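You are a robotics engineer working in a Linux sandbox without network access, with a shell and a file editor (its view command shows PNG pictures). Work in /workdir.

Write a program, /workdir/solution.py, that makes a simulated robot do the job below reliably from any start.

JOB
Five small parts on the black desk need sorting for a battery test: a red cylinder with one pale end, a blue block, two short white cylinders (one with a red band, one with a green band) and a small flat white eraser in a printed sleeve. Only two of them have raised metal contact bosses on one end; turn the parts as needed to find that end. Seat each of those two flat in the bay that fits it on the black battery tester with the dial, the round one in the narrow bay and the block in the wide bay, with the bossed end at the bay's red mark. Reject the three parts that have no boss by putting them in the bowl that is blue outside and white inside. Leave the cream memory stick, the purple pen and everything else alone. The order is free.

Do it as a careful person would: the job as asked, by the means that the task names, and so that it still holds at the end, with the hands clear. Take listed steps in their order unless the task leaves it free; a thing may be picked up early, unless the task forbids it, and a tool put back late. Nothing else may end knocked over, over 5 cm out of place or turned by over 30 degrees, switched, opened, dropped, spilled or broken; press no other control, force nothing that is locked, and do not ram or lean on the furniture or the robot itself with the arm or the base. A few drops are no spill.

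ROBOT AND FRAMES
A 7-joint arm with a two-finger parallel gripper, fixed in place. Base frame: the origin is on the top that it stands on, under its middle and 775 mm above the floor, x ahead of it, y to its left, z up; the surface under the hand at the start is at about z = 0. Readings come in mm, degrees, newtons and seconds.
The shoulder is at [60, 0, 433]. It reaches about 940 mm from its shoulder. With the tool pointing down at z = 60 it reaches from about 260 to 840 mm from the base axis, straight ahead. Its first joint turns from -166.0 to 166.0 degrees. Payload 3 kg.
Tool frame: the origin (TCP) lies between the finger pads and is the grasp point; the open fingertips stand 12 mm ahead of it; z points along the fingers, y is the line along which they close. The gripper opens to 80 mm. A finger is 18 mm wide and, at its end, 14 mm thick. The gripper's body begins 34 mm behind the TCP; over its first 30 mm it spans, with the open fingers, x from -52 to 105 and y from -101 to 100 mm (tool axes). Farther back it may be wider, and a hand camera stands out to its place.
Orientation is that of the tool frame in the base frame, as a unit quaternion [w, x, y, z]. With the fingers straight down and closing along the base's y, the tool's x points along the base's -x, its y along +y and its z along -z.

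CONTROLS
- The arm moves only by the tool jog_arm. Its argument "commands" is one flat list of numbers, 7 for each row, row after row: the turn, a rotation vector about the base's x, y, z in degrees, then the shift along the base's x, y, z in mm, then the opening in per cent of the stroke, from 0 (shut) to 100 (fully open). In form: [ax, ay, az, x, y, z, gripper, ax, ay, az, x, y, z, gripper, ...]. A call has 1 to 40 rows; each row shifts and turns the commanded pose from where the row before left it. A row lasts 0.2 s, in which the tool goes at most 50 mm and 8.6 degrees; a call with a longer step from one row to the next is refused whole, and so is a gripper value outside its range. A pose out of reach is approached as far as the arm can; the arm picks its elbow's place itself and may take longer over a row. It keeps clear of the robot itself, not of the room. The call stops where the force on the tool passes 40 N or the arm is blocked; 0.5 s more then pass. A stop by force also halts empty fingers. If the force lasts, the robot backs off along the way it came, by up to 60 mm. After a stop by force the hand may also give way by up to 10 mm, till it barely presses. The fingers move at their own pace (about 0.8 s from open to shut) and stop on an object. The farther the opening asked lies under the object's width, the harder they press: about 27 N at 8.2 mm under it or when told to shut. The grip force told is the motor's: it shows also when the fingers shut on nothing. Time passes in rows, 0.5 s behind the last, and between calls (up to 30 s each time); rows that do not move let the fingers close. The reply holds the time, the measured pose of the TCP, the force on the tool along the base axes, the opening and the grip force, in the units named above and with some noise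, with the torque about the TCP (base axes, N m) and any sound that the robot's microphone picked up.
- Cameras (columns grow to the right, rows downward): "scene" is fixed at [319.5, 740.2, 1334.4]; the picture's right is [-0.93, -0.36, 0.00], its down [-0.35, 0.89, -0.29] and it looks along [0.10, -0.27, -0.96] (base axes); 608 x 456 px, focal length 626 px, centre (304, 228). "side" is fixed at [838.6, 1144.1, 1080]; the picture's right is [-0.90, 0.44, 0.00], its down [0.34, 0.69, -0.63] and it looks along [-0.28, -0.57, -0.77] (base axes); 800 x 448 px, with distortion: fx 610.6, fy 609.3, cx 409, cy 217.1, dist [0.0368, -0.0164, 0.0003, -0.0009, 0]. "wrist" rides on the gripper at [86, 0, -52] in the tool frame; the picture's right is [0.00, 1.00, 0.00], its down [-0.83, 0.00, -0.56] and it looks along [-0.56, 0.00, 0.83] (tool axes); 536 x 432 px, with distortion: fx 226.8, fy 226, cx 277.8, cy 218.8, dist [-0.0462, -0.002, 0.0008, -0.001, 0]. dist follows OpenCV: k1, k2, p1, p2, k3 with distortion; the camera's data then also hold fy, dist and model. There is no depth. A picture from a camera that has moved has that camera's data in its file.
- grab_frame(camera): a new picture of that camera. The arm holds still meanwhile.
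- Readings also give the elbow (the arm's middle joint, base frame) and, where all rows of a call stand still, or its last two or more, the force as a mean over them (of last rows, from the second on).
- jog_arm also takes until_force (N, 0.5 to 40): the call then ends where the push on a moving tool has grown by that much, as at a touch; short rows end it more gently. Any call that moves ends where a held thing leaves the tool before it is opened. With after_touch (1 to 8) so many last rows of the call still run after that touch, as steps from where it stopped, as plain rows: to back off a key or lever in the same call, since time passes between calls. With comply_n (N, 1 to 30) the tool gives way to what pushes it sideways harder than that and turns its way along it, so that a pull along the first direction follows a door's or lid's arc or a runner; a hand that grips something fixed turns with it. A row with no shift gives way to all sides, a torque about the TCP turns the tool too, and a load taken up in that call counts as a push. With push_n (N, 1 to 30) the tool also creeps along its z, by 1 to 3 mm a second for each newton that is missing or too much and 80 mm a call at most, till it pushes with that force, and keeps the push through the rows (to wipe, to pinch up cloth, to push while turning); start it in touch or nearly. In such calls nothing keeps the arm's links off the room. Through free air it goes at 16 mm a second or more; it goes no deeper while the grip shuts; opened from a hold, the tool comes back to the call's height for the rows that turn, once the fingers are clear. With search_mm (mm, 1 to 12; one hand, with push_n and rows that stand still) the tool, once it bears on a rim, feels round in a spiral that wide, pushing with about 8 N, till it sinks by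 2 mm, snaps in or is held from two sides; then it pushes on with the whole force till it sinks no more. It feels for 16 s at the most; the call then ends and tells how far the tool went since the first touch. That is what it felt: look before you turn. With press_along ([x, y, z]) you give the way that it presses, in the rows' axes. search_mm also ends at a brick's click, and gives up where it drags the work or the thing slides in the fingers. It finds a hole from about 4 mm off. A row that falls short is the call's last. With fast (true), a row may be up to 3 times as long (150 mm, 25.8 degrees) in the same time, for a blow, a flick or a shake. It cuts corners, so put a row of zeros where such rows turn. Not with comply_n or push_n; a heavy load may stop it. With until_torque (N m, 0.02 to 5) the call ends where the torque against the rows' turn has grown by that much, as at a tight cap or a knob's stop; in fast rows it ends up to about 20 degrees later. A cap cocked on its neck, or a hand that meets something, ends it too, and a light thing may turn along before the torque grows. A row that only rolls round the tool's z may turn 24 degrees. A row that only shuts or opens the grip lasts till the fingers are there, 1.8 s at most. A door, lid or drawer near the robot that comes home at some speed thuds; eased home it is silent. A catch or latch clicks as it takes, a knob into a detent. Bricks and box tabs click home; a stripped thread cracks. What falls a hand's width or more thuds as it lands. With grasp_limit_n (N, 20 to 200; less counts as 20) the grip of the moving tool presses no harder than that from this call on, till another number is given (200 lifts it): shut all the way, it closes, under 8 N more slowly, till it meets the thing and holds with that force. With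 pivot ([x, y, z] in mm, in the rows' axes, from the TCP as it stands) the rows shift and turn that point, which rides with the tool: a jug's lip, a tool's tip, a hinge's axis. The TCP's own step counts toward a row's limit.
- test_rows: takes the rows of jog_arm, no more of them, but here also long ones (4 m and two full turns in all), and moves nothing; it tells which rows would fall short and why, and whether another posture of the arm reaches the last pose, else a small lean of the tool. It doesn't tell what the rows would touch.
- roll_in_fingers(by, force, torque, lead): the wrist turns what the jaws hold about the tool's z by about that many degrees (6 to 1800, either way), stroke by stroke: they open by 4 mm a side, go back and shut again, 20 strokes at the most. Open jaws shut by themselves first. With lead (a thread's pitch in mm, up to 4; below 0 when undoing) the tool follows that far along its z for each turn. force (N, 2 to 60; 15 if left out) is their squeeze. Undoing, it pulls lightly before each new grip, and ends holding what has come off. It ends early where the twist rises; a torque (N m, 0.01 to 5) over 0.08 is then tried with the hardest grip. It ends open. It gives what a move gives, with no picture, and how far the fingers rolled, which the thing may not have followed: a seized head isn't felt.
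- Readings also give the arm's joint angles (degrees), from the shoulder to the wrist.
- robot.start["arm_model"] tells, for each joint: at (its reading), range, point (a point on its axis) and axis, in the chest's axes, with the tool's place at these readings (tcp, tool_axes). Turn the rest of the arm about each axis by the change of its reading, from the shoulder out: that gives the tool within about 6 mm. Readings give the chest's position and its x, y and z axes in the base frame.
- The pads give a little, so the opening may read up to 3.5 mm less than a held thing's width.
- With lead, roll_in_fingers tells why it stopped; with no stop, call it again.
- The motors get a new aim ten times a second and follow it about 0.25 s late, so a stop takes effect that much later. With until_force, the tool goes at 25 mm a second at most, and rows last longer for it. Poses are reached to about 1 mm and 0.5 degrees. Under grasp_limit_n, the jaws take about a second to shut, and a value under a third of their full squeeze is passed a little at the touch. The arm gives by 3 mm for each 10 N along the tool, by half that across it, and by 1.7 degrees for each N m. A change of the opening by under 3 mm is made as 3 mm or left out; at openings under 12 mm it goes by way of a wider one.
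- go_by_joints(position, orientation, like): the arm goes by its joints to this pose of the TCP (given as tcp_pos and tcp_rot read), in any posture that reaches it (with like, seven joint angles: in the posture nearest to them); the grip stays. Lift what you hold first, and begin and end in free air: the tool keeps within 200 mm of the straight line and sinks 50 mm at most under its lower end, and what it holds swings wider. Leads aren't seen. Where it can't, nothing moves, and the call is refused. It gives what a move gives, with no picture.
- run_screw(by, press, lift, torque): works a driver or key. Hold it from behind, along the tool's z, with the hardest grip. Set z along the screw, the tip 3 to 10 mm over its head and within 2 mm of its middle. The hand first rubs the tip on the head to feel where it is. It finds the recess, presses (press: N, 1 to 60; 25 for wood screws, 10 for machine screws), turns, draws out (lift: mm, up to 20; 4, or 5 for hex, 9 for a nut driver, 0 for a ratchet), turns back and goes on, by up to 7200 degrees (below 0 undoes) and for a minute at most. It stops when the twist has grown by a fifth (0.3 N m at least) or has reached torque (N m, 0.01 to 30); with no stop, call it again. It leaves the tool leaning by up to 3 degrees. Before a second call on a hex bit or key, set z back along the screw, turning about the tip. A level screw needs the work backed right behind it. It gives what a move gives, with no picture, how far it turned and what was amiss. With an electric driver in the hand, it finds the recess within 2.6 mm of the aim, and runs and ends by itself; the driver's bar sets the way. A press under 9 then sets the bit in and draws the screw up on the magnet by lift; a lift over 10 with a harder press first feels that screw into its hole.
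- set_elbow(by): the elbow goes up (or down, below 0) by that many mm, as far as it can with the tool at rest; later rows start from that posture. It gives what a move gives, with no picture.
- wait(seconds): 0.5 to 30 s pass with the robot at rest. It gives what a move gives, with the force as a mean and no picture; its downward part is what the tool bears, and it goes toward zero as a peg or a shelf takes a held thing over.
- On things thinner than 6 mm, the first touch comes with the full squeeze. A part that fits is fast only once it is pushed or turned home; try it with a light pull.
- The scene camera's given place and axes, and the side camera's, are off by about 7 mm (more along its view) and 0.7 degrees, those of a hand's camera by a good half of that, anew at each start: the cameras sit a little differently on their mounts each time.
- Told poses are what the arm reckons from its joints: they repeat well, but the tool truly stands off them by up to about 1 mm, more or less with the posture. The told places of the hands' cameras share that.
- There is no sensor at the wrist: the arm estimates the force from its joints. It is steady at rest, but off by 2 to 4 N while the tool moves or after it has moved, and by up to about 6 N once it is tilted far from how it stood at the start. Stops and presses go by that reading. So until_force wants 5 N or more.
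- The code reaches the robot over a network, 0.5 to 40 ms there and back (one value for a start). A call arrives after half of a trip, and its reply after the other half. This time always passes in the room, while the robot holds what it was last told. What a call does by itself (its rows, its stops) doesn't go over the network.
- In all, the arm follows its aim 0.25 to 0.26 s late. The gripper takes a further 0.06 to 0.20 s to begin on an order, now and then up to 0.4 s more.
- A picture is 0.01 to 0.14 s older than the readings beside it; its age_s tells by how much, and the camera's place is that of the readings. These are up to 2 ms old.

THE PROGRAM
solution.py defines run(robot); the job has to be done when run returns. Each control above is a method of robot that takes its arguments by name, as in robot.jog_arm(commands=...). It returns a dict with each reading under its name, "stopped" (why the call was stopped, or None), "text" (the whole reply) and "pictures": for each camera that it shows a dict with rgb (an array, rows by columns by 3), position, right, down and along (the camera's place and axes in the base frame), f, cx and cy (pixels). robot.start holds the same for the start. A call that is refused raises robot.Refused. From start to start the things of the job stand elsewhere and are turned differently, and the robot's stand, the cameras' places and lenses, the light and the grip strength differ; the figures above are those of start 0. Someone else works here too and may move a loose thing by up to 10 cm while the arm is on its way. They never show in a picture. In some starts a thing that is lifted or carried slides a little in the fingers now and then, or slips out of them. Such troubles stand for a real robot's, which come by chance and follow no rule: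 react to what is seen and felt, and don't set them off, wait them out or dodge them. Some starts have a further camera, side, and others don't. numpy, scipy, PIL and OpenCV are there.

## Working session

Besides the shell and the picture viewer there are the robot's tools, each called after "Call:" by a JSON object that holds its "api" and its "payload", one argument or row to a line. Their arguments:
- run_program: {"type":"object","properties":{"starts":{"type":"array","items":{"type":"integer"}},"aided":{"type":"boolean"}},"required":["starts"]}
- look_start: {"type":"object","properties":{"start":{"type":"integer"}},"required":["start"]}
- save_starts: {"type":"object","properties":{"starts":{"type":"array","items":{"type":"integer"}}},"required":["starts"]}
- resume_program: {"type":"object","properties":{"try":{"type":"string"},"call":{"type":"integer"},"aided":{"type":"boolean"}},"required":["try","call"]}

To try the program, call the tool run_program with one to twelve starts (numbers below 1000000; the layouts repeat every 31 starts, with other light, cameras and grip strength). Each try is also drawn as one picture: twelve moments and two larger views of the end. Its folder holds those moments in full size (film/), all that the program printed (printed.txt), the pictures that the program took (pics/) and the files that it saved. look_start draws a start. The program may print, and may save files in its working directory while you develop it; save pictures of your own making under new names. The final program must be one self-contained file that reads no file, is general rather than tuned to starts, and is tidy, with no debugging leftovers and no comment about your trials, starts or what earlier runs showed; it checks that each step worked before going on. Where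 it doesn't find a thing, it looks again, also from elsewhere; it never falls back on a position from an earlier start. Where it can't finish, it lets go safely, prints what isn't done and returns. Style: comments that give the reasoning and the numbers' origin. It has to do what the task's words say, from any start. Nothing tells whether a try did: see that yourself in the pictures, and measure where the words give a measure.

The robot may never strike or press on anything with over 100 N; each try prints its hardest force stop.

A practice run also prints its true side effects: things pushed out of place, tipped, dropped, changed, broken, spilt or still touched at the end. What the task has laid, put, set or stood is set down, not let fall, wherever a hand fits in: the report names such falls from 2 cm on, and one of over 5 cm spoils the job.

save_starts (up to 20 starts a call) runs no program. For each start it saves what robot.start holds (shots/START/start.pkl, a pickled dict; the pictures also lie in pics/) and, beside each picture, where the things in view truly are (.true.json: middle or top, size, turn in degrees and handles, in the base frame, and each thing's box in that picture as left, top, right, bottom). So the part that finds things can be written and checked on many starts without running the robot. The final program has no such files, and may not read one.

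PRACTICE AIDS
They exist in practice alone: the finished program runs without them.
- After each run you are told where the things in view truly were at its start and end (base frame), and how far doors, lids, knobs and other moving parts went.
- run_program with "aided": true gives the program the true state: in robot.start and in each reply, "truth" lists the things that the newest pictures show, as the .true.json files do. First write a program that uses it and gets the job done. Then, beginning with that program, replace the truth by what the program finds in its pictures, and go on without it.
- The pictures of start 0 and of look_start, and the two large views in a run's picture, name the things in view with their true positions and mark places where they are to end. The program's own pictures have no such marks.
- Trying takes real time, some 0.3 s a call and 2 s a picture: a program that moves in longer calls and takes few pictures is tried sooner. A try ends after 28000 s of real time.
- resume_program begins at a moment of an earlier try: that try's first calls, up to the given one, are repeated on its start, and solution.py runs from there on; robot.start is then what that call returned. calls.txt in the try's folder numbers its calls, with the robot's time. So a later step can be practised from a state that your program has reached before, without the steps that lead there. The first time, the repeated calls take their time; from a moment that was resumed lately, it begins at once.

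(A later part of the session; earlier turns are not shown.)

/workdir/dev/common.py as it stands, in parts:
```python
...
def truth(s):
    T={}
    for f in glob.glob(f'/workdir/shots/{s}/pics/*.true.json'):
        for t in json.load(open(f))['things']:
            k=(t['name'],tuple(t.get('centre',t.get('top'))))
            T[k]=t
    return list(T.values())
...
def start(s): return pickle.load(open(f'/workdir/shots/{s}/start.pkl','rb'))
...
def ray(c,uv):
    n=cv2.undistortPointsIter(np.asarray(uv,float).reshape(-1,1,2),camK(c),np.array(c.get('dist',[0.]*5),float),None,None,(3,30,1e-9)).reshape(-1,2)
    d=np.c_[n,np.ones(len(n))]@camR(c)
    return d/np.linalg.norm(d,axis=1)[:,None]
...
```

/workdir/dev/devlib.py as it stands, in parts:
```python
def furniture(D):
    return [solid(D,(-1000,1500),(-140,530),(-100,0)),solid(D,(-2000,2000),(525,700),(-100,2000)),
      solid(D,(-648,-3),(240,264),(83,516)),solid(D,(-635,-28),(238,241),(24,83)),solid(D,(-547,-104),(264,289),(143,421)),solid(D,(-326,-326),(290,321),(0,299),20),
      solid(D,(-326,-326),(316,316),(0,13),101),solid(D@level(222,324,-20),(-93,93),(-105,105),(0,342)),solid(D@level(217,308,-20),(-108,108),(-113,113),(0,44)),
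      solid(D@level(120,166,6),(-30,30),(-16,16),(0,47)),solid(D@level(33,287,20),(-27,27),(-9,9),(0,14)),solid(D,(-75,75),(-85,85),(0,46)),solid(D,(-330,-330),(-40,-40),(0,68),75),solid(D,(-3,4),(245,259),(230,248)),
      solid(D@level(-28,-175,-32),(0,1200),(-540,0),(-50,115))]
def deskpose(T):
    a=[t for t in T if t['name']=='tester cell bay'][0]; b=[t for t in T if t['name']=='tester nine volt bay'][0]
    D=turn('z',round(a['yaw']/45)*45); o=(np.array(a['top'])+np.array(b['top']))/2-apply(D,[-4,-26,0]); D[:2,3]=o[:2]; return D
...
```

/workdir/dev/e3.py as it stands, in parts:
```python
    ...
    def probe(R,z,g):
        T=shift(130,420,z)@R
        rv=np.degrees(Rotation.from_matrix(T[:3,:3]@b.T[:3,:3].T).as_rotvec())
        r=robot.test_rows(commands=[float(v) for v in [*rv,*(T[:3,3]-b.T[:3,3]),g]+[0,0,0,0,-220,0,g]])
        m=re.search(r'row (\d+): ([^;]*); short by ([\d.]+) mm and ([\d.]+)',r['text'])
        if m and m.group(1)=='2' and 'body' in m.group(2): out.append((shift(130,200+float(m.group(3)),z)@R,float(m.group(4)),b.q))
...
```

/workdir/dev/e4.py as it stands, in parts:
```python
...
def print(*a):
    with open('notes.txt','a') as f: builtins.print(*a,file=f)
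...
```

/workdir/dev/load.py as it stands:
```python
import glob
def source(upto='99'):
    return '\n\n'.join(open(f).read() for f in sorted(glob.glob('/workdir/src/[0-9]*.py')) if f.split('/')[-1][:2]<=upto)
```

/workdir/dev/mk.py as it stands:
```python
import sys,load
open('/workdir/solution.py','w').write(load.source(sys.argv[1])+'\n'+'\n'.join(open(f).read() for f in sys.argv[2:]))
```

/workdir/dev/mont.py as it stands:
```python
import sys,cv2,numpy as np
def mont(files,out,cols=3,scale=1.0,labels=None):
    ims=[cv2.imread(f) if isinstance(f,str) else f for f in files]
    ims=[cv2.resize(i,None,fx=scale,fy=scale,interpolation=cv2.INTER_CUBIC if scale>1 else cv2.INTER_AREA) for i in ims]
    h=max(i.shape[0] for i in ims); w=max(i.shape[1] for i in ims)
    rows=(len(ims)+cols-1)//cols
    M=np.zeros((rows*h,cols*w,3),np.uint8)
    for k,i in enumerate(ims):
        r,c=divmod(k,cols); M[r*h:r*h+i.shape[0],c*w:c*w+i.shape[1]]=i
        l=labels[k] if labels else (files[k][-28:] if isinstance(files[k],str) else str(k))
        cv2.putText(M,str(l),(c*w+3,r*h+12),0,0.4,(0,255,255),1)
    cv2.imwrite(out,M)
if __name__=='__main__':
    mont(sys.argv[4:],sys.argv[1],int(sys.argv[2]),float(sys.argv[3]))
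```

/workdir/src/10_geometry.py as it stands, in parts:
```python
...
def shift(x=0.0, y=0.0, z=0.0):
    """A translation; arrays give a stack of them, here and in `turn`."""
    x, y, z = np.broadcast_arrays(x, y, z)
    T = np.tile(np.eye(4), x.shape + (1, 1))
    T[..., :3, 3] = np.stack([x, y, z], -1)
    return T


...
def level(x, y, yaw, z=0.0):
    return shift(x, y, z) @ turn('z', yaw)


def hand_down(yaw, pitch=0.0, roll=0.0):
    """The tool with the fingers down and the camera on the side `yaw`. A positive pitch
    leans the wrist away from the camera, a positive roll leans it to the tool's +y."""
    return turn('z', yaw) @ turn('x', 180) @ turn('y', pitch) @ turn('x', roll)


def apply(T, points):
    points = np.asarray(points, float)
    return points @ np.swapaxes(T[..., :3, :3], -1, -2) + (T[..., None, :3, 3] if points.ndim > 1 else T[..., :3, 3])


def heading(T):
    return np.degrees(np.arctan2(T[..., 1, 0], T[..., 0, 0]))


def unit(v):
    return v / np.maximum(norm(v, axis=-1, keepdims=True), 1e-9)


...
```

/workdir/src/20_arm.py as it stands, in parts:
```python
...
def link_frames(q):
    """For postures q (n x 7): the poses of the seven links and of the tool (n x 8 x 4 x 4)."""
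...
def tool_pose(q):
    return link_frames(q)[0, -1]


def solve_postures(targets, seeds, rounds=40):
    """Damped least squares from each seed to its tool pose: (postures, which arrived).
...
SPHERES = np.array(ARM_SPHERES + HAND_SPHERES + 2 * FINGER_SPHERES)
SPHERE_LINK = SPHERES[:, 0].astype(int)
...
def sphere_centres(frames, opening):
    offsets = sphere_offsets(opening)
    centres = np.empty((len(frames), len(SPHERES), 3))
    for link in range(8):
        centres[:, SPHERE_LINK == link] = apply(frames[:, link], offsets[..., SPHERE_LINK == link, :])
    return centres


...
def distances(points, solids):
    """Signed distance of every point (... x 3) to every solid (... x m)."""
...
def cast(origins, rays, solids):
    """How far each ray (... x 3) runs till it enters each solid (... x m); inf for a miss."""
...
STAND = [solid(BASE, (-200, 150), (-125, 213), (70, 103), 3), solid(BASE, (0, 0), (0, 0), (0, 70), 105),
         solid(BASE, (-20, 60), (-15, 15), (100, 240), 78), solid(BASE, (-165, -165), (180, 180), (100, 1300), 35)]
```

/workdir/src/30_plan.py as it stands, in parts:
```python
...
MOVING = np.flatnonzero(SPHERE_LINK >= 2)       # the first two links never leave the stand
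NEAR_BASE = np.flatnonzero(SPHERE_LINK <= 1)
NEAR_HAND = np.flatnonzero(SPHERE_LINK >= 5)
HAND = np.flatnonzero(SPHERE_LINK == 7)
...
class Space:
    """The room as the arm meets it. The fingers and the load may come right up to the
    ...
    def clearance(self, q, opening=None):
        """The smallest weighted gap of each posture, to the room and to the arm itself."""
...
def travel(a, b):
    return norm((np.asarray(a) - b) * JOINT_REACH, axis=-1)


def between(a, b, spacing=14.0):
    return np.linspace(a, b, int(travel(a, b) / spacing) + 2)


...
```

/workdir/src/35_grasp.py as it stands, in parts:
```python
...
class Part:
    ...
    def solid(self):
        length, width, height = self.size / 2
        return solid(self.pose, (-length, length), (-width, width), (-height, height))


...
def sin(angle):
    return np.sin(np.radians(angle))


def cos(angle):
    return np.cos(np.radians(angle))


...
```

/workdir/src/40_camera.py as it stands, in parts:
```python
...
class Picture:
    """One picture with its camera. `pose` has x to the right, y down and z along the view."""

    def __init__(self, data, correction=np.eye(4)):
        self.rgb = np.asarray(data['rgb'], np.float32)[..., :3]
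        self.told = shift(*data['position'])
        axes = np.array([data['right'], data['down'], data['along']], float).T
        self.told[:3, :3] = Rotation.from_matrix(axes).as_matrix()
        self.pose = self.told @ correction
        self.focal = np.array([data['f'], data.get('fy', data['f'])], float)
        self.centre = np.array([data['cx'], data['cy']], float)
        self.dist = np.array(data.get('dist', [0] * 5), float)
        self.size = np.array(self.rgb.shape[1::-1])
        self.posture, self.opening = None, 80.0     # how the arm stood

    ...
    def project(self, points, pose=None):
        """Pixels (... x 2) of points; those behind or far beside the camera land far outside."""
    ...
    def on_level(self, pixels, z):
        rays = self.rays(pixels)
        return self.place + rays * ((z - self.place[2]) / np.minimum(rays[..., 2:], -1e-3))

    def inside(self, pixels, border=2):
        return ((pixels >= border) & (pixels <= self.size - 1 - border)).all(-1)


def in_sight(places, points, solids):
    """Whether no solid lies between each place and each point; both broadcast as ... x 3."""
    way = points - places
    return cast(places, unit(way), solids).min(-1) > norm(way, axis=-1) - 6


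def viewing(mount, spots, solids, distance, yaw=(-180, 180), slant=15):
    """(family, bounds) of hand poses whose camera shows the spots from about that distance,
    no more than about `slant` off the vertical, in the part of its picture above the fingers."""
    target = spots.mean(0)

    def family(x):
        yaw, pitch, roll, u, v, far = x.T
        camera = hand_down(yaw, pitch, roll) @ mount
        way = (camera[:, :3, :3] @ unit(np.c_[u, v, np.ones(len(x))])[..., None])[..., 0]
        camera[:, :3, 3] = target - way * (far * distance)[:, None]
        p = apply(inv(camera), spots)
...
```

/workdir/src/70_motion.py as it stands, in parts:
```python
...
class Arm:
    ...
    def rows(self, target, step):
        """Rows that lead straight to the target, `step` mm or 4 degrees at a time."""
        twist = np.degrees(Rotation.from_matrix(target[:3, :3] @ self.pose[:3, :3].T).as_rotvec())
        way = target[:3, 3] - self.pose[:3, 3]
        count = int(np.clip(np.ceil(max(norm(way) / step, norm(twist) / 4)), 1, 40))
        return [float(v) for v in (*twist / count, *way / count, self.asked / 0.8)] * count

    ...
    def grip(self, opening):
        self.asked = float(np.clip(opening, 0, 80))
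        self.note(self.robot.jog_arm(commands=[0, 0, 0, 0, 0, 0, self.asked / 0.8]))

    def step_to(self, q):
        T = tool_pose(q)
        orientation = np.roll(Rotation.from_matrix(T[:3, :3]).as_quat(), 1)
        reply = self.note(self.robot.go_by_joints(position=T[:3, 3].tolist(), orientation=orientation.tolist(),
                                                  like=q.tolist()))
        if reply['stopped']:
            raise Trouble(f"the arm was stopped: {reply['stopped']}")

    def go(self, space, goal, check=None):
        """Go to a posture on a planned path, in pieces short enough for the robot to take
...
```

Call:
{"api": "run_program", "payload": {
  "starts": [0],
  "aided": true
}}

```text
start 0: the program crashed; ended at 15 s after 15 calls; force stops 1, the hardest at 46 N; side effects: speaker r is still touched; picture: runs/014_start0/film.png
truly, at the start (base frame, mm): aa cell middle [526.0, 565.0, 7.0], turned 25.0 degrees; tester cell bay top [434.0, 443.0, 37.0], turned -135.0 degrees; nine volt battery middle [566.0, 464.0, 9.0], turned 65.0 degrees; tester nine volt bay top [383.0, 392.0, 37.0], turned -135.0 degrees; cartridge fuse middle [595.0, 537.0, 5.0], turned -135.0 degrees; cereal bowl middle [629.0, 658.0, 34.0], turned -135.0 degrees; cartridge fuse middle [442.0, 553.0, 5.0], turned -115.0 degrees; eraser middle [562.0, 221.0, 4.0], turned -99.0 degrees; battery tester button middle [427.0, 325.0, 38.0], slid to -0.0 (shut 0.0, open 3.0); battery tester middle [424.0, 396.0, 23.0], turned -135.0 degrees; camera record button middle [451.0, 182.0, 45.0], slid to -0.0 (shut 0.0, open 3.0); sticky note middle [641.0, 274.0, 69.0], turned -135.0 degrees; pocket camera middle [456.0, 194.0, 21.0], turned -129.0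 degrees; sticky note middle [696.0, 330.0, 70.0], turned -135.0 degrees; right speaker middle [496.0, 10.0, 193.0], turned -155.0 degrees; pen middle [653.0, 460.0, 5.0], turned -129.0 degrees
truly, at the end (base frame, mm): aa cell middle [526.0, 565.0, 7.0], turned 25.0 degrees; tester cell bay top [434.0, 443.0, 37.0], turned -135.0 degrees; nine volt battery middle [566.0, 464.0, 9.0], turned 65.0 degrees; tester nine volt bay top [383.0, 392.0, 37.0], turned -135.0 degrees; cartridge fuse middle [595.0, 537.0, 5.0], turned -135.0 degrees; cereal bowl middle [629.0, 658.0, 34.0], turned -135.0 degrees; cartridge fuse middle [442.0, 553.0, 5.0], turned -115.0 degrees; eraser middle [562.0, 221.0, 4.0], turned -99.0 degrees; right speaker middle [495.0, 10.0, 193.0], turned -156.0 degrees; earphone case middle [320.0, -40.0, 43.0], turned -160.0 degrees; pick box middle [318.0, -28.0, 11.0], turned -147.0 degrees; speaker pad middle [489.0, 25.0, 22.0], turned -155.0 degrees; crumpled note middle [304.0, 72.0, 22.0], turned -115.0 degrees; pocket camera middle [456.0, 194.0, 21.0], turned -129.0 degrees; printer lid middle [157.0, -323.0, 103.0], turned to -0.0 degrees (shut 0.0, open 80.0)
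truly, parts that move: battery tester button slides from 0 (shut) to 3 (open) mm: -0 at the start, -0 to -0 on the way, -0 at the end; camera record button slides from 0 (shut) to 3 (open) mm: -0 at the start, -0 to -0 on the way, -0 at the end; printer lid turns from 0 (shut) to 80 (open) degrees: -0 at the start, -0 to -0 on the way, -0 at the end
ok0
['160:ok1', '164:ok0', '166:ok0', '167:ok0', '168:ok1', '170:ok1', '172:ok1']
Traceback (most recent call last):
  File "solution.py", line 766, in run
    q=np.array(base,float); q[3]=q4; out.append(f'{q4}:{t(q)}')
                                                        ~^^^
  File "solution.py", line 760, in t
    try: arm.step_to(q); return 'ok%d'%np.abs(arm.q-q).max()
         ~~~~~~~~~~~^^^
  File "solution.py", line 682, in step_to
    raise Trouble(f"the arm was stopped: {reply['stopped']}")
<run_path>.Trouble: the arm was stopped: the force on the tool passed its limit at 46 N (the readings are from after the stop); the commanded pose is now the measured one
```

```bash
cd /workdir/dev; cat > e6.py <<'E'
def run(robot):
    np.set_printoptions(suppress=True,linewidth=200)
    arm=Arm(robot); arm.grip(30); sp=Space(furniture(deskpose(robot.start['truth'])),30)
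    def t(q):
        q=np.array(q,float)
        if sp.clearance(between(arm.q,q)).min()<15: return 'unsafe'
        try: arm.step_to(q); return 'ok%d'%np.abs(arm.q-q).max()
        except robot.Refused: return 'NO'
    print(t([55,0,0,150,0,30,43]))
    out=[]
    for z in (130,110,100,92,88,86,84,82,80,78,76,74,72):
        q,ok=solve_postures(shift(150,290,z)@hand_down(160),arm.q[None]); out.append(f'{z+34-100}:{q[0,3]:.0f}:{t(q[0])}')
    print(out)
    t([60,0,0,150,0,30,43]); out=[]
    for j,vals in ((6,(108,112,115,118)),(5,(-20,-26,-29,-32))):
        for v in vals:
            q=np.array([60,0,0,130,0,30,43.]); q[j]=v; out.append(f'{j}:{v}:{t(q)}')
    print(out)
    for q in ([4,-48,-81,168,-62,64,-138],[4,29,23,168,79,-14,-143]):
        F=link_frames(np.array(q,float)); c=sphere_centres(F,40)[0]; r=SPHERES[:,4]
        d=norm(c[:,None]-c[None],axis=2)-r[:,None]-r[None]
        print([(a,b,round(d[np.ix_(SPHERE_LINK==a,SPHERE_LINK==b)].min())) for a in (0,1,2) for b in (4,5,6,7)],[round(float((distances(c[MOVING],[s])[:,0]-r[MOVING]).min())) for s in STAND])
E
python3 mk.py 70 devlib.py e6.py
```

```text
(no output)
```

Call:
{"api": "run_program", "payload": {
  "starts": [0],
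  "aided": true
}}

```text
start 0: the program ran to its end; ended at 25 s after 24 calls; force stops 0; side effects: none; picture: runs/015_start0/film.png
truly, at the start (base frame, mm): aa cell middle [526.0, 565.0, 7.0], turned 25.0 degrees; tester cell bay top [434.0, 443.0, 37.0], turned -135.0 degrees; nine volt battery middle [566.0, 464.0, 9.0], turned 65.0 degrees; tester nine volt bay top [383.0, 392.0, 37.0], turned -135.0 degrees; cartridge fuse middle [595.0, 537.0, 5.0], turned -135.0 degrees; cereal bowl middle [629.0, 658.0, 34.0], turned -135.0 degrees; cartridge fuse middle [442.0, 553.0, 5.0], turned -115.0 degrees; eraser middle [562.0, 221.0, 4.0], turned -99.0 degrees; battery tester button middle [427.0, 325.0, 38.0], slid to -0.0 (shut 0.0, open 3.0); battery tester middle [424.0, 396.0, 23.0], turned -135.0 degrees; camera record button middle [451.0, 182.0, 45.0], slid to -0.0 (shut 0.0, open 3.0); sticky note middle [641.0, 274.0, 69.0], turned -135.0 degrees; pocket camera middle [456.0, 194.0, 21.0], turned -129.0 degrees; sticky note middle [696.0, 330.0, 70.0], turned -135.0 degrees; right speaker middle [496.0, 10.0, 193.0], turned -155.0 degrees; pen middle [653.0, 460.0, 5.0], turned -129.0 degrees
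truly, at the end (base frame, mm): aa cell middle [526.0, 565.0, 7.0], turned 25.0 degrees; tester cell bay top [434.0, 443.0, 37.0], turned -135.0 degrees; nine volt battery middle [566.0, 464.0, 9.0], turned 65.0 degrees; tester nine volt bay top [383.0, 392.0, 37.0], turned -135.0 degrees; cartridge fuse middle [595.0, 537.0, 5.0], turned -135.0 degrees; cereal bowl middle [629.0, 658.0, 34.0], turned -135.0 degrees; cartridge fuse middle [442.0, 553.0, 5.0], turned -115.0 degrees; eraser middle [562.0, 221.0, 4.0], turned -99.0 degrees
truly, parts that move: battery tester button slides from 0 (shut) to 3 (open) mm: -0 at the start, -0 to -0 on the way, -0 at the end; camera record button slides from 0 (shut) to 3 (open) mm: -0 at the start, -0 to -0 on the way, -0 at the end; right desk drawer slides from 0 (shut) to 312 (open) mm: 0 at the start, 0 to 0 on the way, 0 at the end
ok6
['64:170:ok6', '44:168:ok0', '34:167:ok0', '26:167:ok0', '22:166:ok0', '20:166:ok0', '18:166:ok0', '16:166:ok0', '14:166:ok0', '12:165:ok0', '10:165:ok0', '8:165:ok0', '6:165:ok0']
['6:108:ok4', '6:112:ok4', '6:115:ok4', '6:118:ok4', '5:-20:ok6', '5:-26:ok6', '5:-29:ok6', '5:-32:ok6']
[(0, 4, -6), (0, 5, 46), (0, 6, 125), (0, 7, 133), (1, 4, 71), (1, 5, 146), (1, 6, 212), (1, 7, 211), (2, 4, 38), (2, 5, 226), (2, 6, 330), (2, 7, 345)] [129, 215, 124, 109]
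[(0, 4, 143), (0, 5, 80), (0, 6, 102), (0, 7, 52), (1, 4, 73), (1, 5, 107), (1, 6, 195), (1, 7, 193), (2, 4, 38), (2, 5, 205), (2, 6, 305), (2, 7, 346)] [31, 85, 18, 273]
```

```bash
cd /workdir/dev; sed -i 's/NEAR_HAND = np.flatnonzero(SPHERE_LINK >= 5)/NEAR_HAND = np.flatnonzero(SPHERE_LINK >= 4)/' ../src/30_plan.py; cat > e6.py <<'E'
def run(robot):
    np.set_printoptions(suppress=True,linewidth=200)
    arm=Arm(robot); arm.grip(25); D=deskpose(robot.start['truth']); sp=Space(furniture(D)+STAND,25)
    a=np.array([0,28,8,158,68,-7,-56.]); b=np.array([4,29,23,168,79,-14,-143.])
    arm.go(sp,a)
    def t(q):
        q=np.array(q,float); c=sp.clearance(between(arm.q,q)).min()
        if c<4: return 'unsafe'
        try: arm.step_to(q); return 'ok%d/%d'%(np.abs(arm.q-q).max(),c)
        except robot.Refused: return 'NO/%d '%c+robot.test_rows(commands=arm.rows(tool_pose(q),10))['text'][:110]
    print(t(b))
    for k in (.3,.5,.6,.7,.8,.9,1): print(k,t(a+k*(b-a)))
    c=sphere_centres(link_frames(b),25)[0]; g=distances(c,[STAND[2]])[:,0]-SPHERES[:,4]; g[SPHERE_LINK<2]=99
    print([(SPHERES[k].round().tolist(),c[k].round().tolist(),round(g[k])) for k in np.argsort(g)[:3]])
E
python3 mk.py 70 devlib.py e6.py
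```

```text
(no output)
```

Call:
{"api": "run_program", "payload": {
  "starts": [60],
  "aided": true
}}

```text
start 60: the program ran to its end; ended at 12 s after 13 calls; force stops 0; side effects: none; picture: runs/016_start60/film.png
truly, at the start (base frame, mm): aa cell middle [472.0, 27.0, 7.0], turned -20.0 degrees; tester cell bay top [320.0, 6.0, 37.0], turned 180.0 degrees; nine volt battery middle [428.0, -73.0, 9.0], turned 20.0 degrees; tester nine volt bay top [248.0, 6.0, 37.0], turned 180.0 degrees; cartridge fuse middle [500.0, -41.0, 5.0], turned 180.0 degrees; cereal bowl middle [610.0, 20.0, 34.0], turned 180.0 degrees; cartridge fuse middle [404.0, 78.0, 5.0], turned -160.0 degrees; eraser middle [336.0, -217.0, 4.0], turned -65.0 degrees; battery tester middle [280.0, -20.0, 23.0], turned 180.0 degrees; pen middle [487.0, -137.0, 5.0], turned -174.0 degrees; battery tester button middle [232.0, -72.0, 38.0], slid to -0.0 (shut 0.0, open 3.0); sticky note middle [425.0, -260.0, 70.0], turned 180.0 degrees; sticky note middle [521.0, -260.0, 62.0], turned 180.0 degrees; sticky note middle [346.0, -260.0, 69.0], turned 180.0 degrees; white charging cord middle [543.0, -194.0, 2.0]
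truly, at the end (base frame, mm): aa cell middle [472.0, 27.0, 7.0], turned -20.0 degrees; tester cell bay top [320.0, 6.0, 37.0], turned 180.0 degrees; nine volt battery middle [428.0, -73.0, 9.0], turned 20.0 degrees; tester nine volt bay top [248.0, 6.0, 37.0], turned 180.0 degrees; cartridge fuse middle [500.0, -41.0, 5.0], turned 180.0 degrees; cereal bowl middle [610.0, 20.0, 34.0], turned 180.0 degrees; cartridge fuse middle [404.0, 78.0, 5.0], turned -160.0 degrees; eraser middle [336.0, -217.0, 4.0], turned -65.0 degrees; battery tester middle [280.0, -20.0, 23.0], turned 180.0 degrees; battery tester button middle [232.0, -72.0, 38.0], slid to -0.0 (shut 0.0, open 3.0); battery tester needle middle [311.0, -65.0, 37.0], turned to -0.0 degrees (shut 0.0, open 76.0); pocket camera middle [160.0, -186.0, 21.0], turned -174.0 degrees; camera record button middle [147.0, -190.0, 45.0], slid to -0.0 (shut 0.0, open 3.0); right desk drawer middle [75.0, -43.0, -87.0], slid to 0.0 (shut 0.0, open 312.0); sticky note middle [346.0, -260.0, 69.0], turned 180.0 degrees; pen middle [487.0, -137.0, 5.0], turned -174.0 degrees
truly, parts that move: battery tester button slides from 0 (shut) to 3 (open) mm: -0 at the start, -0 to -0 on the way, -0 at the end; middle desk drawer slides from 0 (shut) to 312 (open) mm: 0 at the start, 0 to 0 on the way, 0 at the end; camera record button slides from 0 (shut) to 3 (open) mm: -0 at the start, -0 to -0 on the way, -0 at the end; right desk drawer slides from 0 (shut) to 312 (open) mm: 0 at the start, 0 to 0 on the way, 0 at the end; battery tester needle turns from 0 (shut) to 76 (open) degrees: -0 at the start, -0 to -0 on the way, -0 at the end
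NO/35 every row is in reach
0.3 ok2/40
0.5 ok13/40
0.6 ok6/40
0.7 ok3/40
0.8 ok1/40
0.9 ok5/40
1 NO/35 would fall short: row 3 (row 3: the arm would meet the robot's body; short by 4.0 mm and 3.0 degrees; no clear
[([7.0, -8.0, 90.0, -44.0, 11.0], [167.0, 23.0, 143.0], 18), ([7.0, 8.0, 90.0, -44.0, 11.0], [167.0, 7.0, 145.0], 18), ([7.0, 0.0, 76.0, -75.0, 28.0], [186.0, 19.0, 172.0], 20)]
```

```bash
cd /workdir/dev; cat > e6.py <<'E'
import pickle
def run(robot):
    arm=Arm(robot); arm.grip(25); D=deskpose(robot.start['truth']); room=Space(furniture(D)+[solid(D,(-1000,1500),(-140,530),(0,62)),solid(D,(800,1500),(180,530),(0,200)),solid(D,(470,900),(170,530),(0,200))],25); sp=Space(STAND,25); rng=arm.rng; out=[]
    home=np.array([50,-20,0,150,0,40,40.]); arm.step_to(home)
    n=0
    while n<260:
        q=rng.uniform([30,-55,-60,158,-160,-25,-200],[80,35,60,173,160,110,110])
        if n%2: q[1]=rng.uniform(15,35); q[5]=rng.uniform(-25,30); q[2]*=.5
        c=sp.clearance(q)[0]
        if c<0 or room.clearance(q)[0]<39 or (n%2 and c>39.9 and rng.random()<.9): continue
        way=between(arm.q,q)
        if room.clearance(way).min()<39 or sp.clearance(way).min()<min(c,sp.clearance(arm.q)[0])-1:
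            if rng.random()<.02 and room.clearance(between(arm.q,home)).min()>39:
                try: arm.step_to(home)
                except robot.Refused: pass
            continue
        n+=1; q0=arm.q; ok=True
        for x in between(arm.q,q,300)[1:]:
            try: arm.step_to(x); out.append((q0,x,arm.q,True)); q0=arm.q
            except robot.Refused: out.append((q0,x,arm.q,False)); break
    pickle.dump(out,open('probe.pkl','wb'))
E
python3 mk.py 70 devlib.py e6.py
```

```text
(no output)
```

Call:
{"api": "run_program", "payload": {
  "starts": [0],
  "aided": true
}}

```text
start 0: the program ran to its end; ended at 1442 s after 788 calls; force stops 0; side effects: none; picture: runs/017_start0/film.png
truly, at the start (base frame, mm): aa cell middle [526.0, 565.0, 7.0], turned 25.0 degrees; tester cell bay top [434.0, 443.0, 37.0], turned -135.0 degrees; nine volt battery middle [566.0, 464.0, 9.0], turned 65.0 degrees; tester nine volt bay top [383.0, 392.0, 37.0], turned -135.0 degrees; cartridge fuse middle [595.0, 537.0, 5.0], turned -135.0 degrees; cereal bowl middle [629.0, 658.0, 34.0], turned -135.0 degrees; cartridge fuse middle [442.0, 553.0, 5.0], turned -115.0 degrees; eraser middle [562.0, 221.0, 4.0], turned -99.0 degrees; battery tester button middle [427.0, 325.0, 38.0], slid to -0.0 (shut 0.0, open 3.0); battery tester middle [424.0, 396.0, 23.0], turned -135.0 degrees; camera record button middle [451.0, 182.0, 45.0], slid to -0.0 (shut 0.0, open 3.0); sticky note middle [641.0, 274.0, 69.0], turned -135.0 degrees; pocket camera middle [456.0, 194.0, 21.0], turned -129.0 degrees; sticky note middle [696.0, 330.0, 70.0], turned -135.0 degrees; right speaker middle [496.0, 10.0, 193.0], turned -155.0 degrees; pen middle [653.0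, 460.0, 5.0], turned -129.0 degrees
truly, at the end (base frame, mm): aa cell middle [526.0, 565.0, 7.0], turned 25.0 degrees; tester cell bay top [434.0, 443.0, 37.0], turned -135.0 degrees; nine volt battery middle [566.0, 464.0, 9.0], turned 65.0 degrees; tester nine volt bay top [383.0, 392.0, 37.0], turned -135.0 degrees; cartridge fuse middle [595.0, 537.0, 5.0], turned -135.0 degrees; cereal bowl middle [629.0, 658.0, 34.0], turned -135.0 degrees; cartridge fuse middle [442.0, 553.0, 5.0], turned -115.0 degrees; eraser middle [562.0, 221.0, 4.0], turned -99.0 degrees; crumpled note middle [304.0, 72.0, 22.0], turned -115.0 degrees; lyric sheet middle [60.0, 32.0, 0.0], its own corners [[29.0, 157.0, 0.0], [-68.0, 45.0, 0.0], [91.0, -93.0, 0.0], [188.0, 19.0, 0.0]], 100% lying open; right desk drawer middle [296.0, 235.0, -87.0], slid to 0.0 (shut 0.0, open 312.0); pick box middle [318.0, -28.0, 11.0], turned -147.0 degrees; earphone case middle [320.0, -40.0, 43.0], turned -160.0 degrees; pocket camera middle [456.0, 194.0, 21.0], turned -129.0 degrees; battery tester button middle [427.0, 325.0, 38.0], slid to -0.0 (shut 0.0, open 3.0); battery tester middle [424.0, 396.0, 23.0], turned -135.0 degrees
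truly, parts that move: battery tester button slides from 0 (shut) to 3 (open) mm: -0 at the start, -0 to -0 on the way, -0 at the end; camera record button slides from 0 (shut) to 3 (open) mm: -0 at the start, -0 to -0 on the way, -0 at the end; right desk drawer slides from 0 (shut) to 312 (open) mm: 0 at the start, 0 to 0 on the way, 0 at the end; piano tone knob turns from 0 (shut) to 270 (open) degrees: 135 at the start, 135 to 135 on the way, 135 at the end; piano vibrato knob turns from 0 (shut) to 270 (open) degrees: 0 at the start, 0 to 0 on the way, 0 at the end; piano volume knob turns from 0 (shut) to 270 (open) degrees: 0 at the start, 0 to 0 on the way, 0 at the end
```

```bash
cd /workdir/dev; cat > v5.py <<'E'
from common import *
import load; exec(load.source('30'))
np.set_printoptions(suppress=True,linewidth=200)
out=pickle.load(open(glob.glob('/workdir/runs/017_start0/probe.pkl')[0],'rb'))
Q=np.array([o[1] for o in out]); ok=np.array([o[3] for o in out]); A=np.array([o[2] for o in out]); print(len(ok),(~ok).sum())
def feats(Q):
    C=sphere_centres(link_frames(Q),25); r=SPHERES[:,4]; d=norm(C[:,:,None]-C[:,None],axis=3)-r[:,None]-r[None]; f={}
    for a,b in ((0,4),(0,5),(0,6),(0,7),(1,4),(1,5),(4,7)): f[f'{a}-{b}']=d[:,SPHERE_LINK==a][:,:,SPHERE_LINK==b].min((1,2))
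    for k in (0,2):
        g=distances(C,[STAND[k]])[...,0]-r
        for b in (4,5,6,7): f[f'S{k}-{b}']=g[:,SPHERE_LINK==b].min(1)
    return f
f=feats(Q); fa=feats(A)
print({k:np.sort(v[ok])[:3].round().tolist() for k,v in fa.items()})
for i in np.flatnonzero(~ok)[:40]: print(Q[i].round(),{k:round(v[i]) for k,v in f.items() if v[i]<40 and k!='4-7'})
dev=travel(Q,A); e=norm(link_frames(Q)[:,3,:3,3]-link_frames(A)[:,3,:3,3],axis=1)[ok]; print('elbow dev pct',np.percentile(e,[50,90,99,100]).round())
for i in np.argsort(-e)[:6]: print(Q[ok][i].round(),(A-Q)[ok][i].round())
E
python3 v5.py
```

```text
784 8
{'0-4': [40.0, 40.0, 42.0], '0-5': [42.0, 54.0, 61.0], '0-6': [42.0, 48.0, 51.0], '0-7': [40.0, 40.0, 41.0], '1-4': [40.0, 41.0, 42.0], '1-5': [45.0, 45.0, 47.0], '4-7': [46.0, 46.0, 46.0], 'S0-4': [109.0, 125.0, 126.0], 'S0-5': [84.0, 94.0, 95.0], 'S0-6': [45.0, 46.0, 55.0], 'S0-7': [1.0, 1.0, 2.0], 'S2-4': [26.0, 27.0, 31.0], 'S2-5': [35.0, 47.0, 47.0], 'S2-6': [11.0, 15.0, 16.0], 'S2-7': [2.0, 2.0, 8.0]}
[ 70.  17.   8. 170. 124.  -4.  80.] {'S0-7': 9, 'S2-6': 22, 'S2-7': 7}
[ 54.  18.  -3. 170. -53.  -7. -51.] {'S0-7': 1}
[ 68.  19.  -1. 163. -73.  14. -19.] {'S0-7': 2}
[ 77.  18.  24. 159. 140. -14. -50.] {'S0-7': 22, 'S2-6': 26, 'S2-7': 7}
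[  78.   25.   12.  165.  -62.    4. -122.] {'S0-7': 1}
[  52.   19.   -4.  167.  -63.   23. -150.] {'S0-7': 0}
[  64.   18.   -4.  160.  156.   -0. -144.] {'S0-7': 21, 'S2-7': 1}
[ 74.  20. -24. 170.  88.  17.  39.] {'S2-6': 27, 'S2-7': 11}
elbow dev pct [ 2.  5. 10. 27.]
[  75.  -48.  -39.  163.  122.   21. -128.] [-5.  3.  5.  1. -1.  4.  4.]
[  44.  -53.  -46.  159.  109.   29. -146.] [-4.  3.  3.  0.  0.  4.  2.]
[  52.  -51.   12.  160.  149.   12. -102.] [-3. -1.  4.  1. -3.  1.  6.]
[  31.  -54.   -9.  166. -138.   55. -118.] [-3.  0.  3. -0.  0. -2.  2.]
[ 70. -50.   2. 168. -78.  92.  92.] [-3. -0.  3.  0.  1. -3. -0.]
[  53.  -49.  -17.  165.  -87.   56. -116.] [-3.  0.  2.  0.  1. -3. -1.]
```

```bash
cd /workdir; sed -i 's/solid(BASE, (-20, 60), (-15, 15), (100, 240), 78)/solid(BASE, (-20, 68), (-15, 15), (100, 240), 84)/' src/20_arm.py
python3 - <<'E'
s=open('/workdir/src/40_camera.py').read()
s=s.replace('''        return ((pixels >= border) & (pixels <= self.size - 1 - border)).all(-1)
''','''        return ((pixels >= border) & (pixels <= self.size - 1 - border)).all(-1)

    def robot_mask(self):
        """The pixels that the arm may cover, with a margin for the camera's own error."""
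        centres = sphere_centres(link_frames(self.posture), self.opening)[0]
        far = norm(centres - self.place, axis=1)
        on_hand = far.min() < 40
        mask = np.zeros(self.size[::-1], np.uint8)
        ring = np.linspace(0, 2 * np.pi, 16)[:, None]
        for centre, radius, distance, link in zip(centres, SPHERES[:, 4], far, SPHERE_LINK):
            way = (centre - self.place) / distance
            if distance < radius + 25 or way @ self.pose[:3, 2] < 0.35:
                continue
            radius += 1.5 if on_hand and link == 7 else 6 + 0.012 * distance
            side = unit(np.cross(way, self.pose[:3, 0]))
            outline = self.project(centre + radius * (np.cos(ring) * side + np.sin(ring) * np.cross(way, side)))
            cv2.fillConvexPoly(mask, cv2.convexHull(np.round(outline).astype(np.int32)), 1)
        return mask > 0
''')
s=s.replace("    def __init__(self, data, correction=np.eye(4)):","    def __init__(self, data, posture, opening, correction=np.eye(4)):").replace("self.posture, self.opening = None, 80.0     # how the arm stood","self.posture, self.opening = posture, opening       # how the arm stood")
open('/workdir/src/40_camera.py','w').write(s)
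E
cat > src/50_room.py <<'E'
# ======================================================================================
# The room. Its furniture was measured once, in a frame of its own: x along the desk to the
# right, y towards the wall. Where the robot stands in it is found from the pictures.
# ======================================================================================

NOTES = [(-596, 77), (-514, 62), (-411, 62), (-241, 62), (-145, 70), (-67, 69)]     # x, z; 74 mm square
DARK, LIGHT, ORANGE, YELLOW = range(4)
# How likely each of these four colours is on a kind of surface.
SURFACES = {'floor': (0.15, 0.08, 0.75, 0.02), 'black': (0.90, 0.07, 0.02, 0.01), 'wall': (0.45, 0.42, 0.04, 0.09),
            'piano': (0.70, 0.13, 0.15, 0.02), 'screen': (0.10, 0.74, 0.08, 0.08), 'note': (0.12, 0.15, 0.03, 0.70),
            'unknown': (0.52, 0.24, 0.20, 0.04)}


def room_surfaces(R):
    """What the cameras see of the room at pose R, as (solid, kind of surface)."""
    return [(solid(R, (-1000, 352), (-140, 505), (-30, 0)), 'black'),
            (solid(R, (-3000, 3000), (530, 560), (-775, 2000)), 'wall'),
            (solid(R, (352, 3000), (-140, 530), (-775, 0)), 'unknown'),
            (solid(R, (-3000, -1000), (-140, 530), (-775, 0)), 'unknown'),
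            (solid(R @ level(-28, -178, -32), (0, 1200), (-540, 0), (-30, 110)), 'piano'),
            (solid(R @ level(222, 324, -20), (-93, 93), (-105, 105), (0, 342)), 'black'),
            (solid(R, (-648, -3), (241, 263), (85, 515)), 'black'),
            (solid(R, (-507, -30), (240, 241), (232, 500)), 'screen'),
            *[(solid(R, (x - 37, x + 37), (239, 240), (z - 37, z + 37)), 'note') for x, z in NOTES]]


def desk_top(R):
    return solid(R, (-1000, 1500), (-140, 530), (-100, 0))


def furniture(R):
    """All that stands on or by the desk and is high enough to be in the hand's way."""
    return [solid(R, (-3000, 3000), (525, 700), (-100, 2000)),                          # wall
            solid(R, (-648, -3), (240, 264), (83, 516)),                                # monitor
            solid(R, (-547, -104), (264, 289), (143, 421)),                             # its back
            solid(R, (-3, 4), (245, 259), (230, 248)),                                  # its button
            solid(R, (-635, -28), (238, 241), (24, 83)),                                # its notes
            solid(R, (-326, -326), (290, 321), (0, 299), 20),                           # its column
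            solid(R, (-326, -326), (316, 316), (0, 13), 101),                           # its foot
            solid(R @ level(-294, 291, 60), (20, 120), (-4, 4), (60, 170)),             # its cable
            solid(R @ level(-294, 291, 62), (120, 200), (-4, 4), (0, 80)),
            solid(R @ level(222, 324, -20), (-93, 93), (-105, 105), (0, 342)),          # speaker
            solid(R @ level(217, 308, -20), (-108, 108), (-113, 113), (0, 44)),         # its pad
            solid(R @ level(120, 166, 6), (-30, 30), (-16, 16), (0, 47)),               # pocket camera
            solid(R, (260, 480), (120, 260), (0, 65)),                                  # odds and ends
            solid(R, (470, 1000), (170, 530), (0, 200)),                                # printer
            solid(R, (-513, -513), (71, 71), (0, 92), 105),                             # headphones
            solid(R, (-900, -620), (-100, 200), (0, 80)),                               # audio interface
            solid(R @ level(-28, -175, -32), (0, 1200), (-540, 0), (-50, 115))]         # piano


def colour_classes(rgb):
    red, green, blue = np.moveaxis(cv2.GaussianBlur(rgb, (0, 0), 1.0) + 10, -1, 0)
    bright = np.maximum(red, green)
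    orange = (red > 1.5 * blue) & (red > 1.17 * green) & (bright > 100)
    yellow = (green > 1.25 * blue) & (red < 1.15 * green) & (bright > 100)
    return np.select([orange, yellow, bright > 135], [ORANGE, YELLOW, LIGHT], DARK)


def room_evidence(picture, count, rng, sharpness):
    """Random rays of a picture, most of them near colour borders, with the colour they show."""
    classes = colour_classes(picture.rgb)
    telling = np.where(classes == YELLOW, 3, 1).astype(np.float32)
    border = cv2.morphologyEx(classes.astype(np.uint8), cv2.MORPH_GRADIENT, np.ones((3, 3))) > 0
    chance = (cv2.GaussianBlur(border * telling, (0, 0), sharpness) + 0.02) * ~picture.robot_mask()
    v, u = np.unravel_index(rng.choice(chance.size, count, p=chance.ravel() / chance.sum(dtype=float)), chance.shape)
    rays = picture.rays(np.c_[u, v])
    free = np.isinf(cast(picture.place, rays, STAND).min(1))
    return np.broadcast_to(picture.place, rays.shape)[free], rays[free], classes[v, u][free]


def fit_room(pictures, guess, spread, rng):
    """The room's pose that best explains the pictures' colours, within `spread` (mm, degrees)
    of a guess. Returns it with the mean log likelihood of a ray."""
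    solids, kinds = zip(*room_surfaces(np.eye(4)))
    table = np.log([SURFACES[kind] for kind in (*kinds, 'floor', 'unknown')])
    middle = np.array([-130.0, 100.0, 0.0])

    def poses(x):
        return guess @ level(x[:, 0] + middle[0], x[:, 1] + middle[1], x[:, 2]) @ shift(*-middle)

    def rate(x, evidence):
        places, rays, seen = evidence
        scores = []
        for back in np.array_split(inv(poses(x)), len(x) * len(seen) // 20000 + 1):
            if len(back):
                runs = cast(apply(back, places), rays @ back[:, :3, :3].transpose(0, 2, 1), solids)
                # Rays that run flat meet the far side of the room, which isn't modelled.
                missed = np.where(rays[:, 2] < -0.5, len(solids), len(solids) + 1)
                hit = np.where(np.isinf(runs.min(-1)), missed, runs.argmin(-1))
                scores.append(table[hit, seen].mean(1))
        return np.concatenate(scores)

    def gather(count, sharpness):
        return [np.concatenate(a) for a in zip(*(room_evidence(p, count // len(pictures), rng, sharpness) for p in pictures))]

    size = np.array([spread[0], spread[0], spread[1]], float)
    wide = spread[0] > 100
    x = rng.uniform(-size, size, (2500 if wide else 60, 3))
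    stages = [(500, 30, 60, (60, 40, 25)), (1500, 10, 15, (25, 12))] if wide else []
    for count, sharpness, keep, steps in stages + [(4000, 3, 6, (12, 6, 3, 1.5, 0.8))]:
        evidence = gather(count, sharpness)
        score = rate(x, evidence)
        for step in steps:
            best = np.argsort(-score)[:keep]
            young = np.repeat(x[best], 6, 0) + rng.normal(size=(6 * keep, 3)) * step * np.array([1, 1, 0.15])
            x, score = np.r_[x[best], young], np.r_[score[best], rate(young, evidence)]
        x = x[np.argsort(-score)[:2 * keep]]
    return poses(x[:1])[0], score.max()


def find_room(pictures, rng):
    """The first picture is the scene camera's, which looks at the part of the desk to be worked on."""
    x, y, _ = pictures[0].on_level(pictures[0].centre, 0)
    return fit_room(pictures, shift(x + 130, y - 100), (400, 180), rng)
E
cd dev; cat > t_room.py <<'E'
from common import *
import load,time,sys; exec(load.source('50')); exec(open('devlib.py').read().split('def furniture')[0]+'def deskpose'+open('devlib.py').read().split('def deskpose')[1])
np.set_printoptions(suppress=True,linewidth=200)
rng=np.random.default_rng(0)
for s in range(int(sys.argv[1]),40,2):
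    st=start(s); D=deskpose(truth(s)); P={n:Picture(c,np.array(st['joint angles']),80) for n,c in st['pictures'].items()}; out=[]
    for names in (('scene','wrist','side'),('scene','wrist')):
        t0=time.time(); R,sc=find_room([P[n] for n in names],rng); E=inv(D)@R
        out.append(f"{(apply(E,[-3,250,0])-[-3,250,0])[:2].round()} {heading(E):.1f} {sc:.2f}")
    print(s,*out,round(time.time()-t0,1),sep=' | ')
E
export OMP_NUM_THREADS=1; python3 t_room.py 0 > /tmp/r0 & python3 t_room.py 1 > /tmp/r1; wait; cat /tmp/r0 /tmp/r1 | sort -n
```

```text
0 | [-0. -2.] -0.4 -1.03 | [-5.  9.] 0.6 -1.00 | 2.2
1 | [-0.  3.] -0.1 -1.05 | [-3.  7.] 0.3 -0.99 | 2.2
2 | [-5. -2.] -1.1 -0.94 | [-3. -1.] -1.2 -0.87 | 2.1
3 | [-0.  7.] -0.4 -1.06 | [-1.  8.] -0.1 -1.16 | 2.1
4 | [0. 1.] -0.5 -1.07 | [-0.  1.] -0.3 -1.07 | 1.9
5 | [ 2. -4.] -0.6 -1.00 | [-2. -4.] -1.0 -1.07 | 1.8
6 | [ 1. -0.] -0.7 -1.09 | [  1. -11.] -2.1 -0.98 | 2.3
7 | [1. 1.] 0.1 -0.97 | [-3.  3.] -0.4 -0.92 | 2.2
8 | [-22.  17.] -0.0 -1.03 | [-3. 19.] -2.4 -0.82 | 2.0
9 | [ 1. -4.] -0.4 -1.02 | [-0. -3.] -0.3 -0.99 | 1.8
10 | [-7. -3.] -0.7 -1.20 | [-7. -1.] 1.2 -1.04 | 2.6
11 | [ 1. -4.] -0.9 -1.08 | [ 5. -3.] -0.2 -1.00 | 2.4
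12 | [-1.  3.] -0.3 -0.99 | [ 4. -3.] -1.0 -1.02 | 2.0
13 | [0. 1.] -0.1 -1.18 | [1. 2.] -0.3 -1.10 | 1.9
14 | [-2. -6.] -0.3 -1.05 | [ -3. -10.] -0.9 -1.07 | 2.4
15 | [5. 9.] 0.6 -0.97 | [1. 6.] -0.1 -0.96 | 2.3
16 | [ 2. -3.] -0.1 -1.04 | [-3.  5.] 1.0 -0.96 | 2.0
17 | [ 1. -3.] 0.6 -0.97 | [-2. -0.] 0.8 -0.91 | 1.9
18 | [ 2. -6.] -0.2 -1.09 | [ 3. -6.] -0.4 -1.12 | 2.4
19 | [-6. -3.] -1.1 -1.03 | [-4.  0.] -0.1 -0.98 | 2.2
20 | [-8. -2.] -0.9 -0.94 | [-62.   0.] -0.4 -0.87 | 1.9
21 | [-6. -4.] -0.4 -1.17 | [-2. -1.] -0.2 -1.18 | 1.9
22 | [6. 7.] 0.5 -1.11 | [15. -7.] -0.7 -1.10 | 2.1
23 | [ 4. -0.] 0.3 -1.12 | [ 4. -1.] 0.2 -1.08 | 2.2
24 | [ 7. -5.] -0.8 -1.11 | [ 7. -3.] -0.5 -1.16 | 1.8
25 | [-2.  5.] 0.2 -1.09 | [5. 4.] 1.2 -1.01 | 1.8
26 | [ 4. -0.] -0.5 -1.04 | [1. 3.] 0.2 -1.08 | 2.0
27 | [-1. -4.] -0.0 -0.97 | [ 1. -6.] -0.4 -0.93 | 2.2
28 | [10.  4.] 0.2 -1.07 | [6. 4.] -0.9 -1.11 | 1.8
29 | [-2.  4.] 1.3 -1.08 | [-2.  3.] 1.4 -1.08 | 1.7
30 | [ 4. -9.] -1.5 -1.06 | [ 5. -5.] -0.7 -1.07 | 2.1
31 | [-1.  4.] 0.2 -1.11 | [ 9. -4.] -1.3 -1.18 | 2.3
32 | [-6.  2.] -0.5 -0.97 | [-9.  6.] -0.1 -0.84 | 1.9
33 | [-8.  8.] 0.1 -1.03 | [1. 3.] -0.8 -1.05 | 1.7
34 | [-5. -4.] -0.7 -0.98 | [ 7. -3.] 0.2 -0.96 | 2.2
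35 | [4. 6.] 1.3 -1.01 | [-2. -3.] -0.8 -1.01 | 2.1
36 | [ 4. -5.] -1.1 -1.06 | [ 0. -2.] -0.4 -1.06 | 1.9
37 | [-3. -1.] 0.4 -1.02 | [ 5. -7.] -1.7 -0.96 | 1.8
38 | [-7.  1.] -0.6 -1.03 | [4. 1.] -0.7 -0.99 | 2.1
39 | [-0. -7.] -0.9 -1.12 | [-0. -6.] -0.7 -1.11 | 2.1
```

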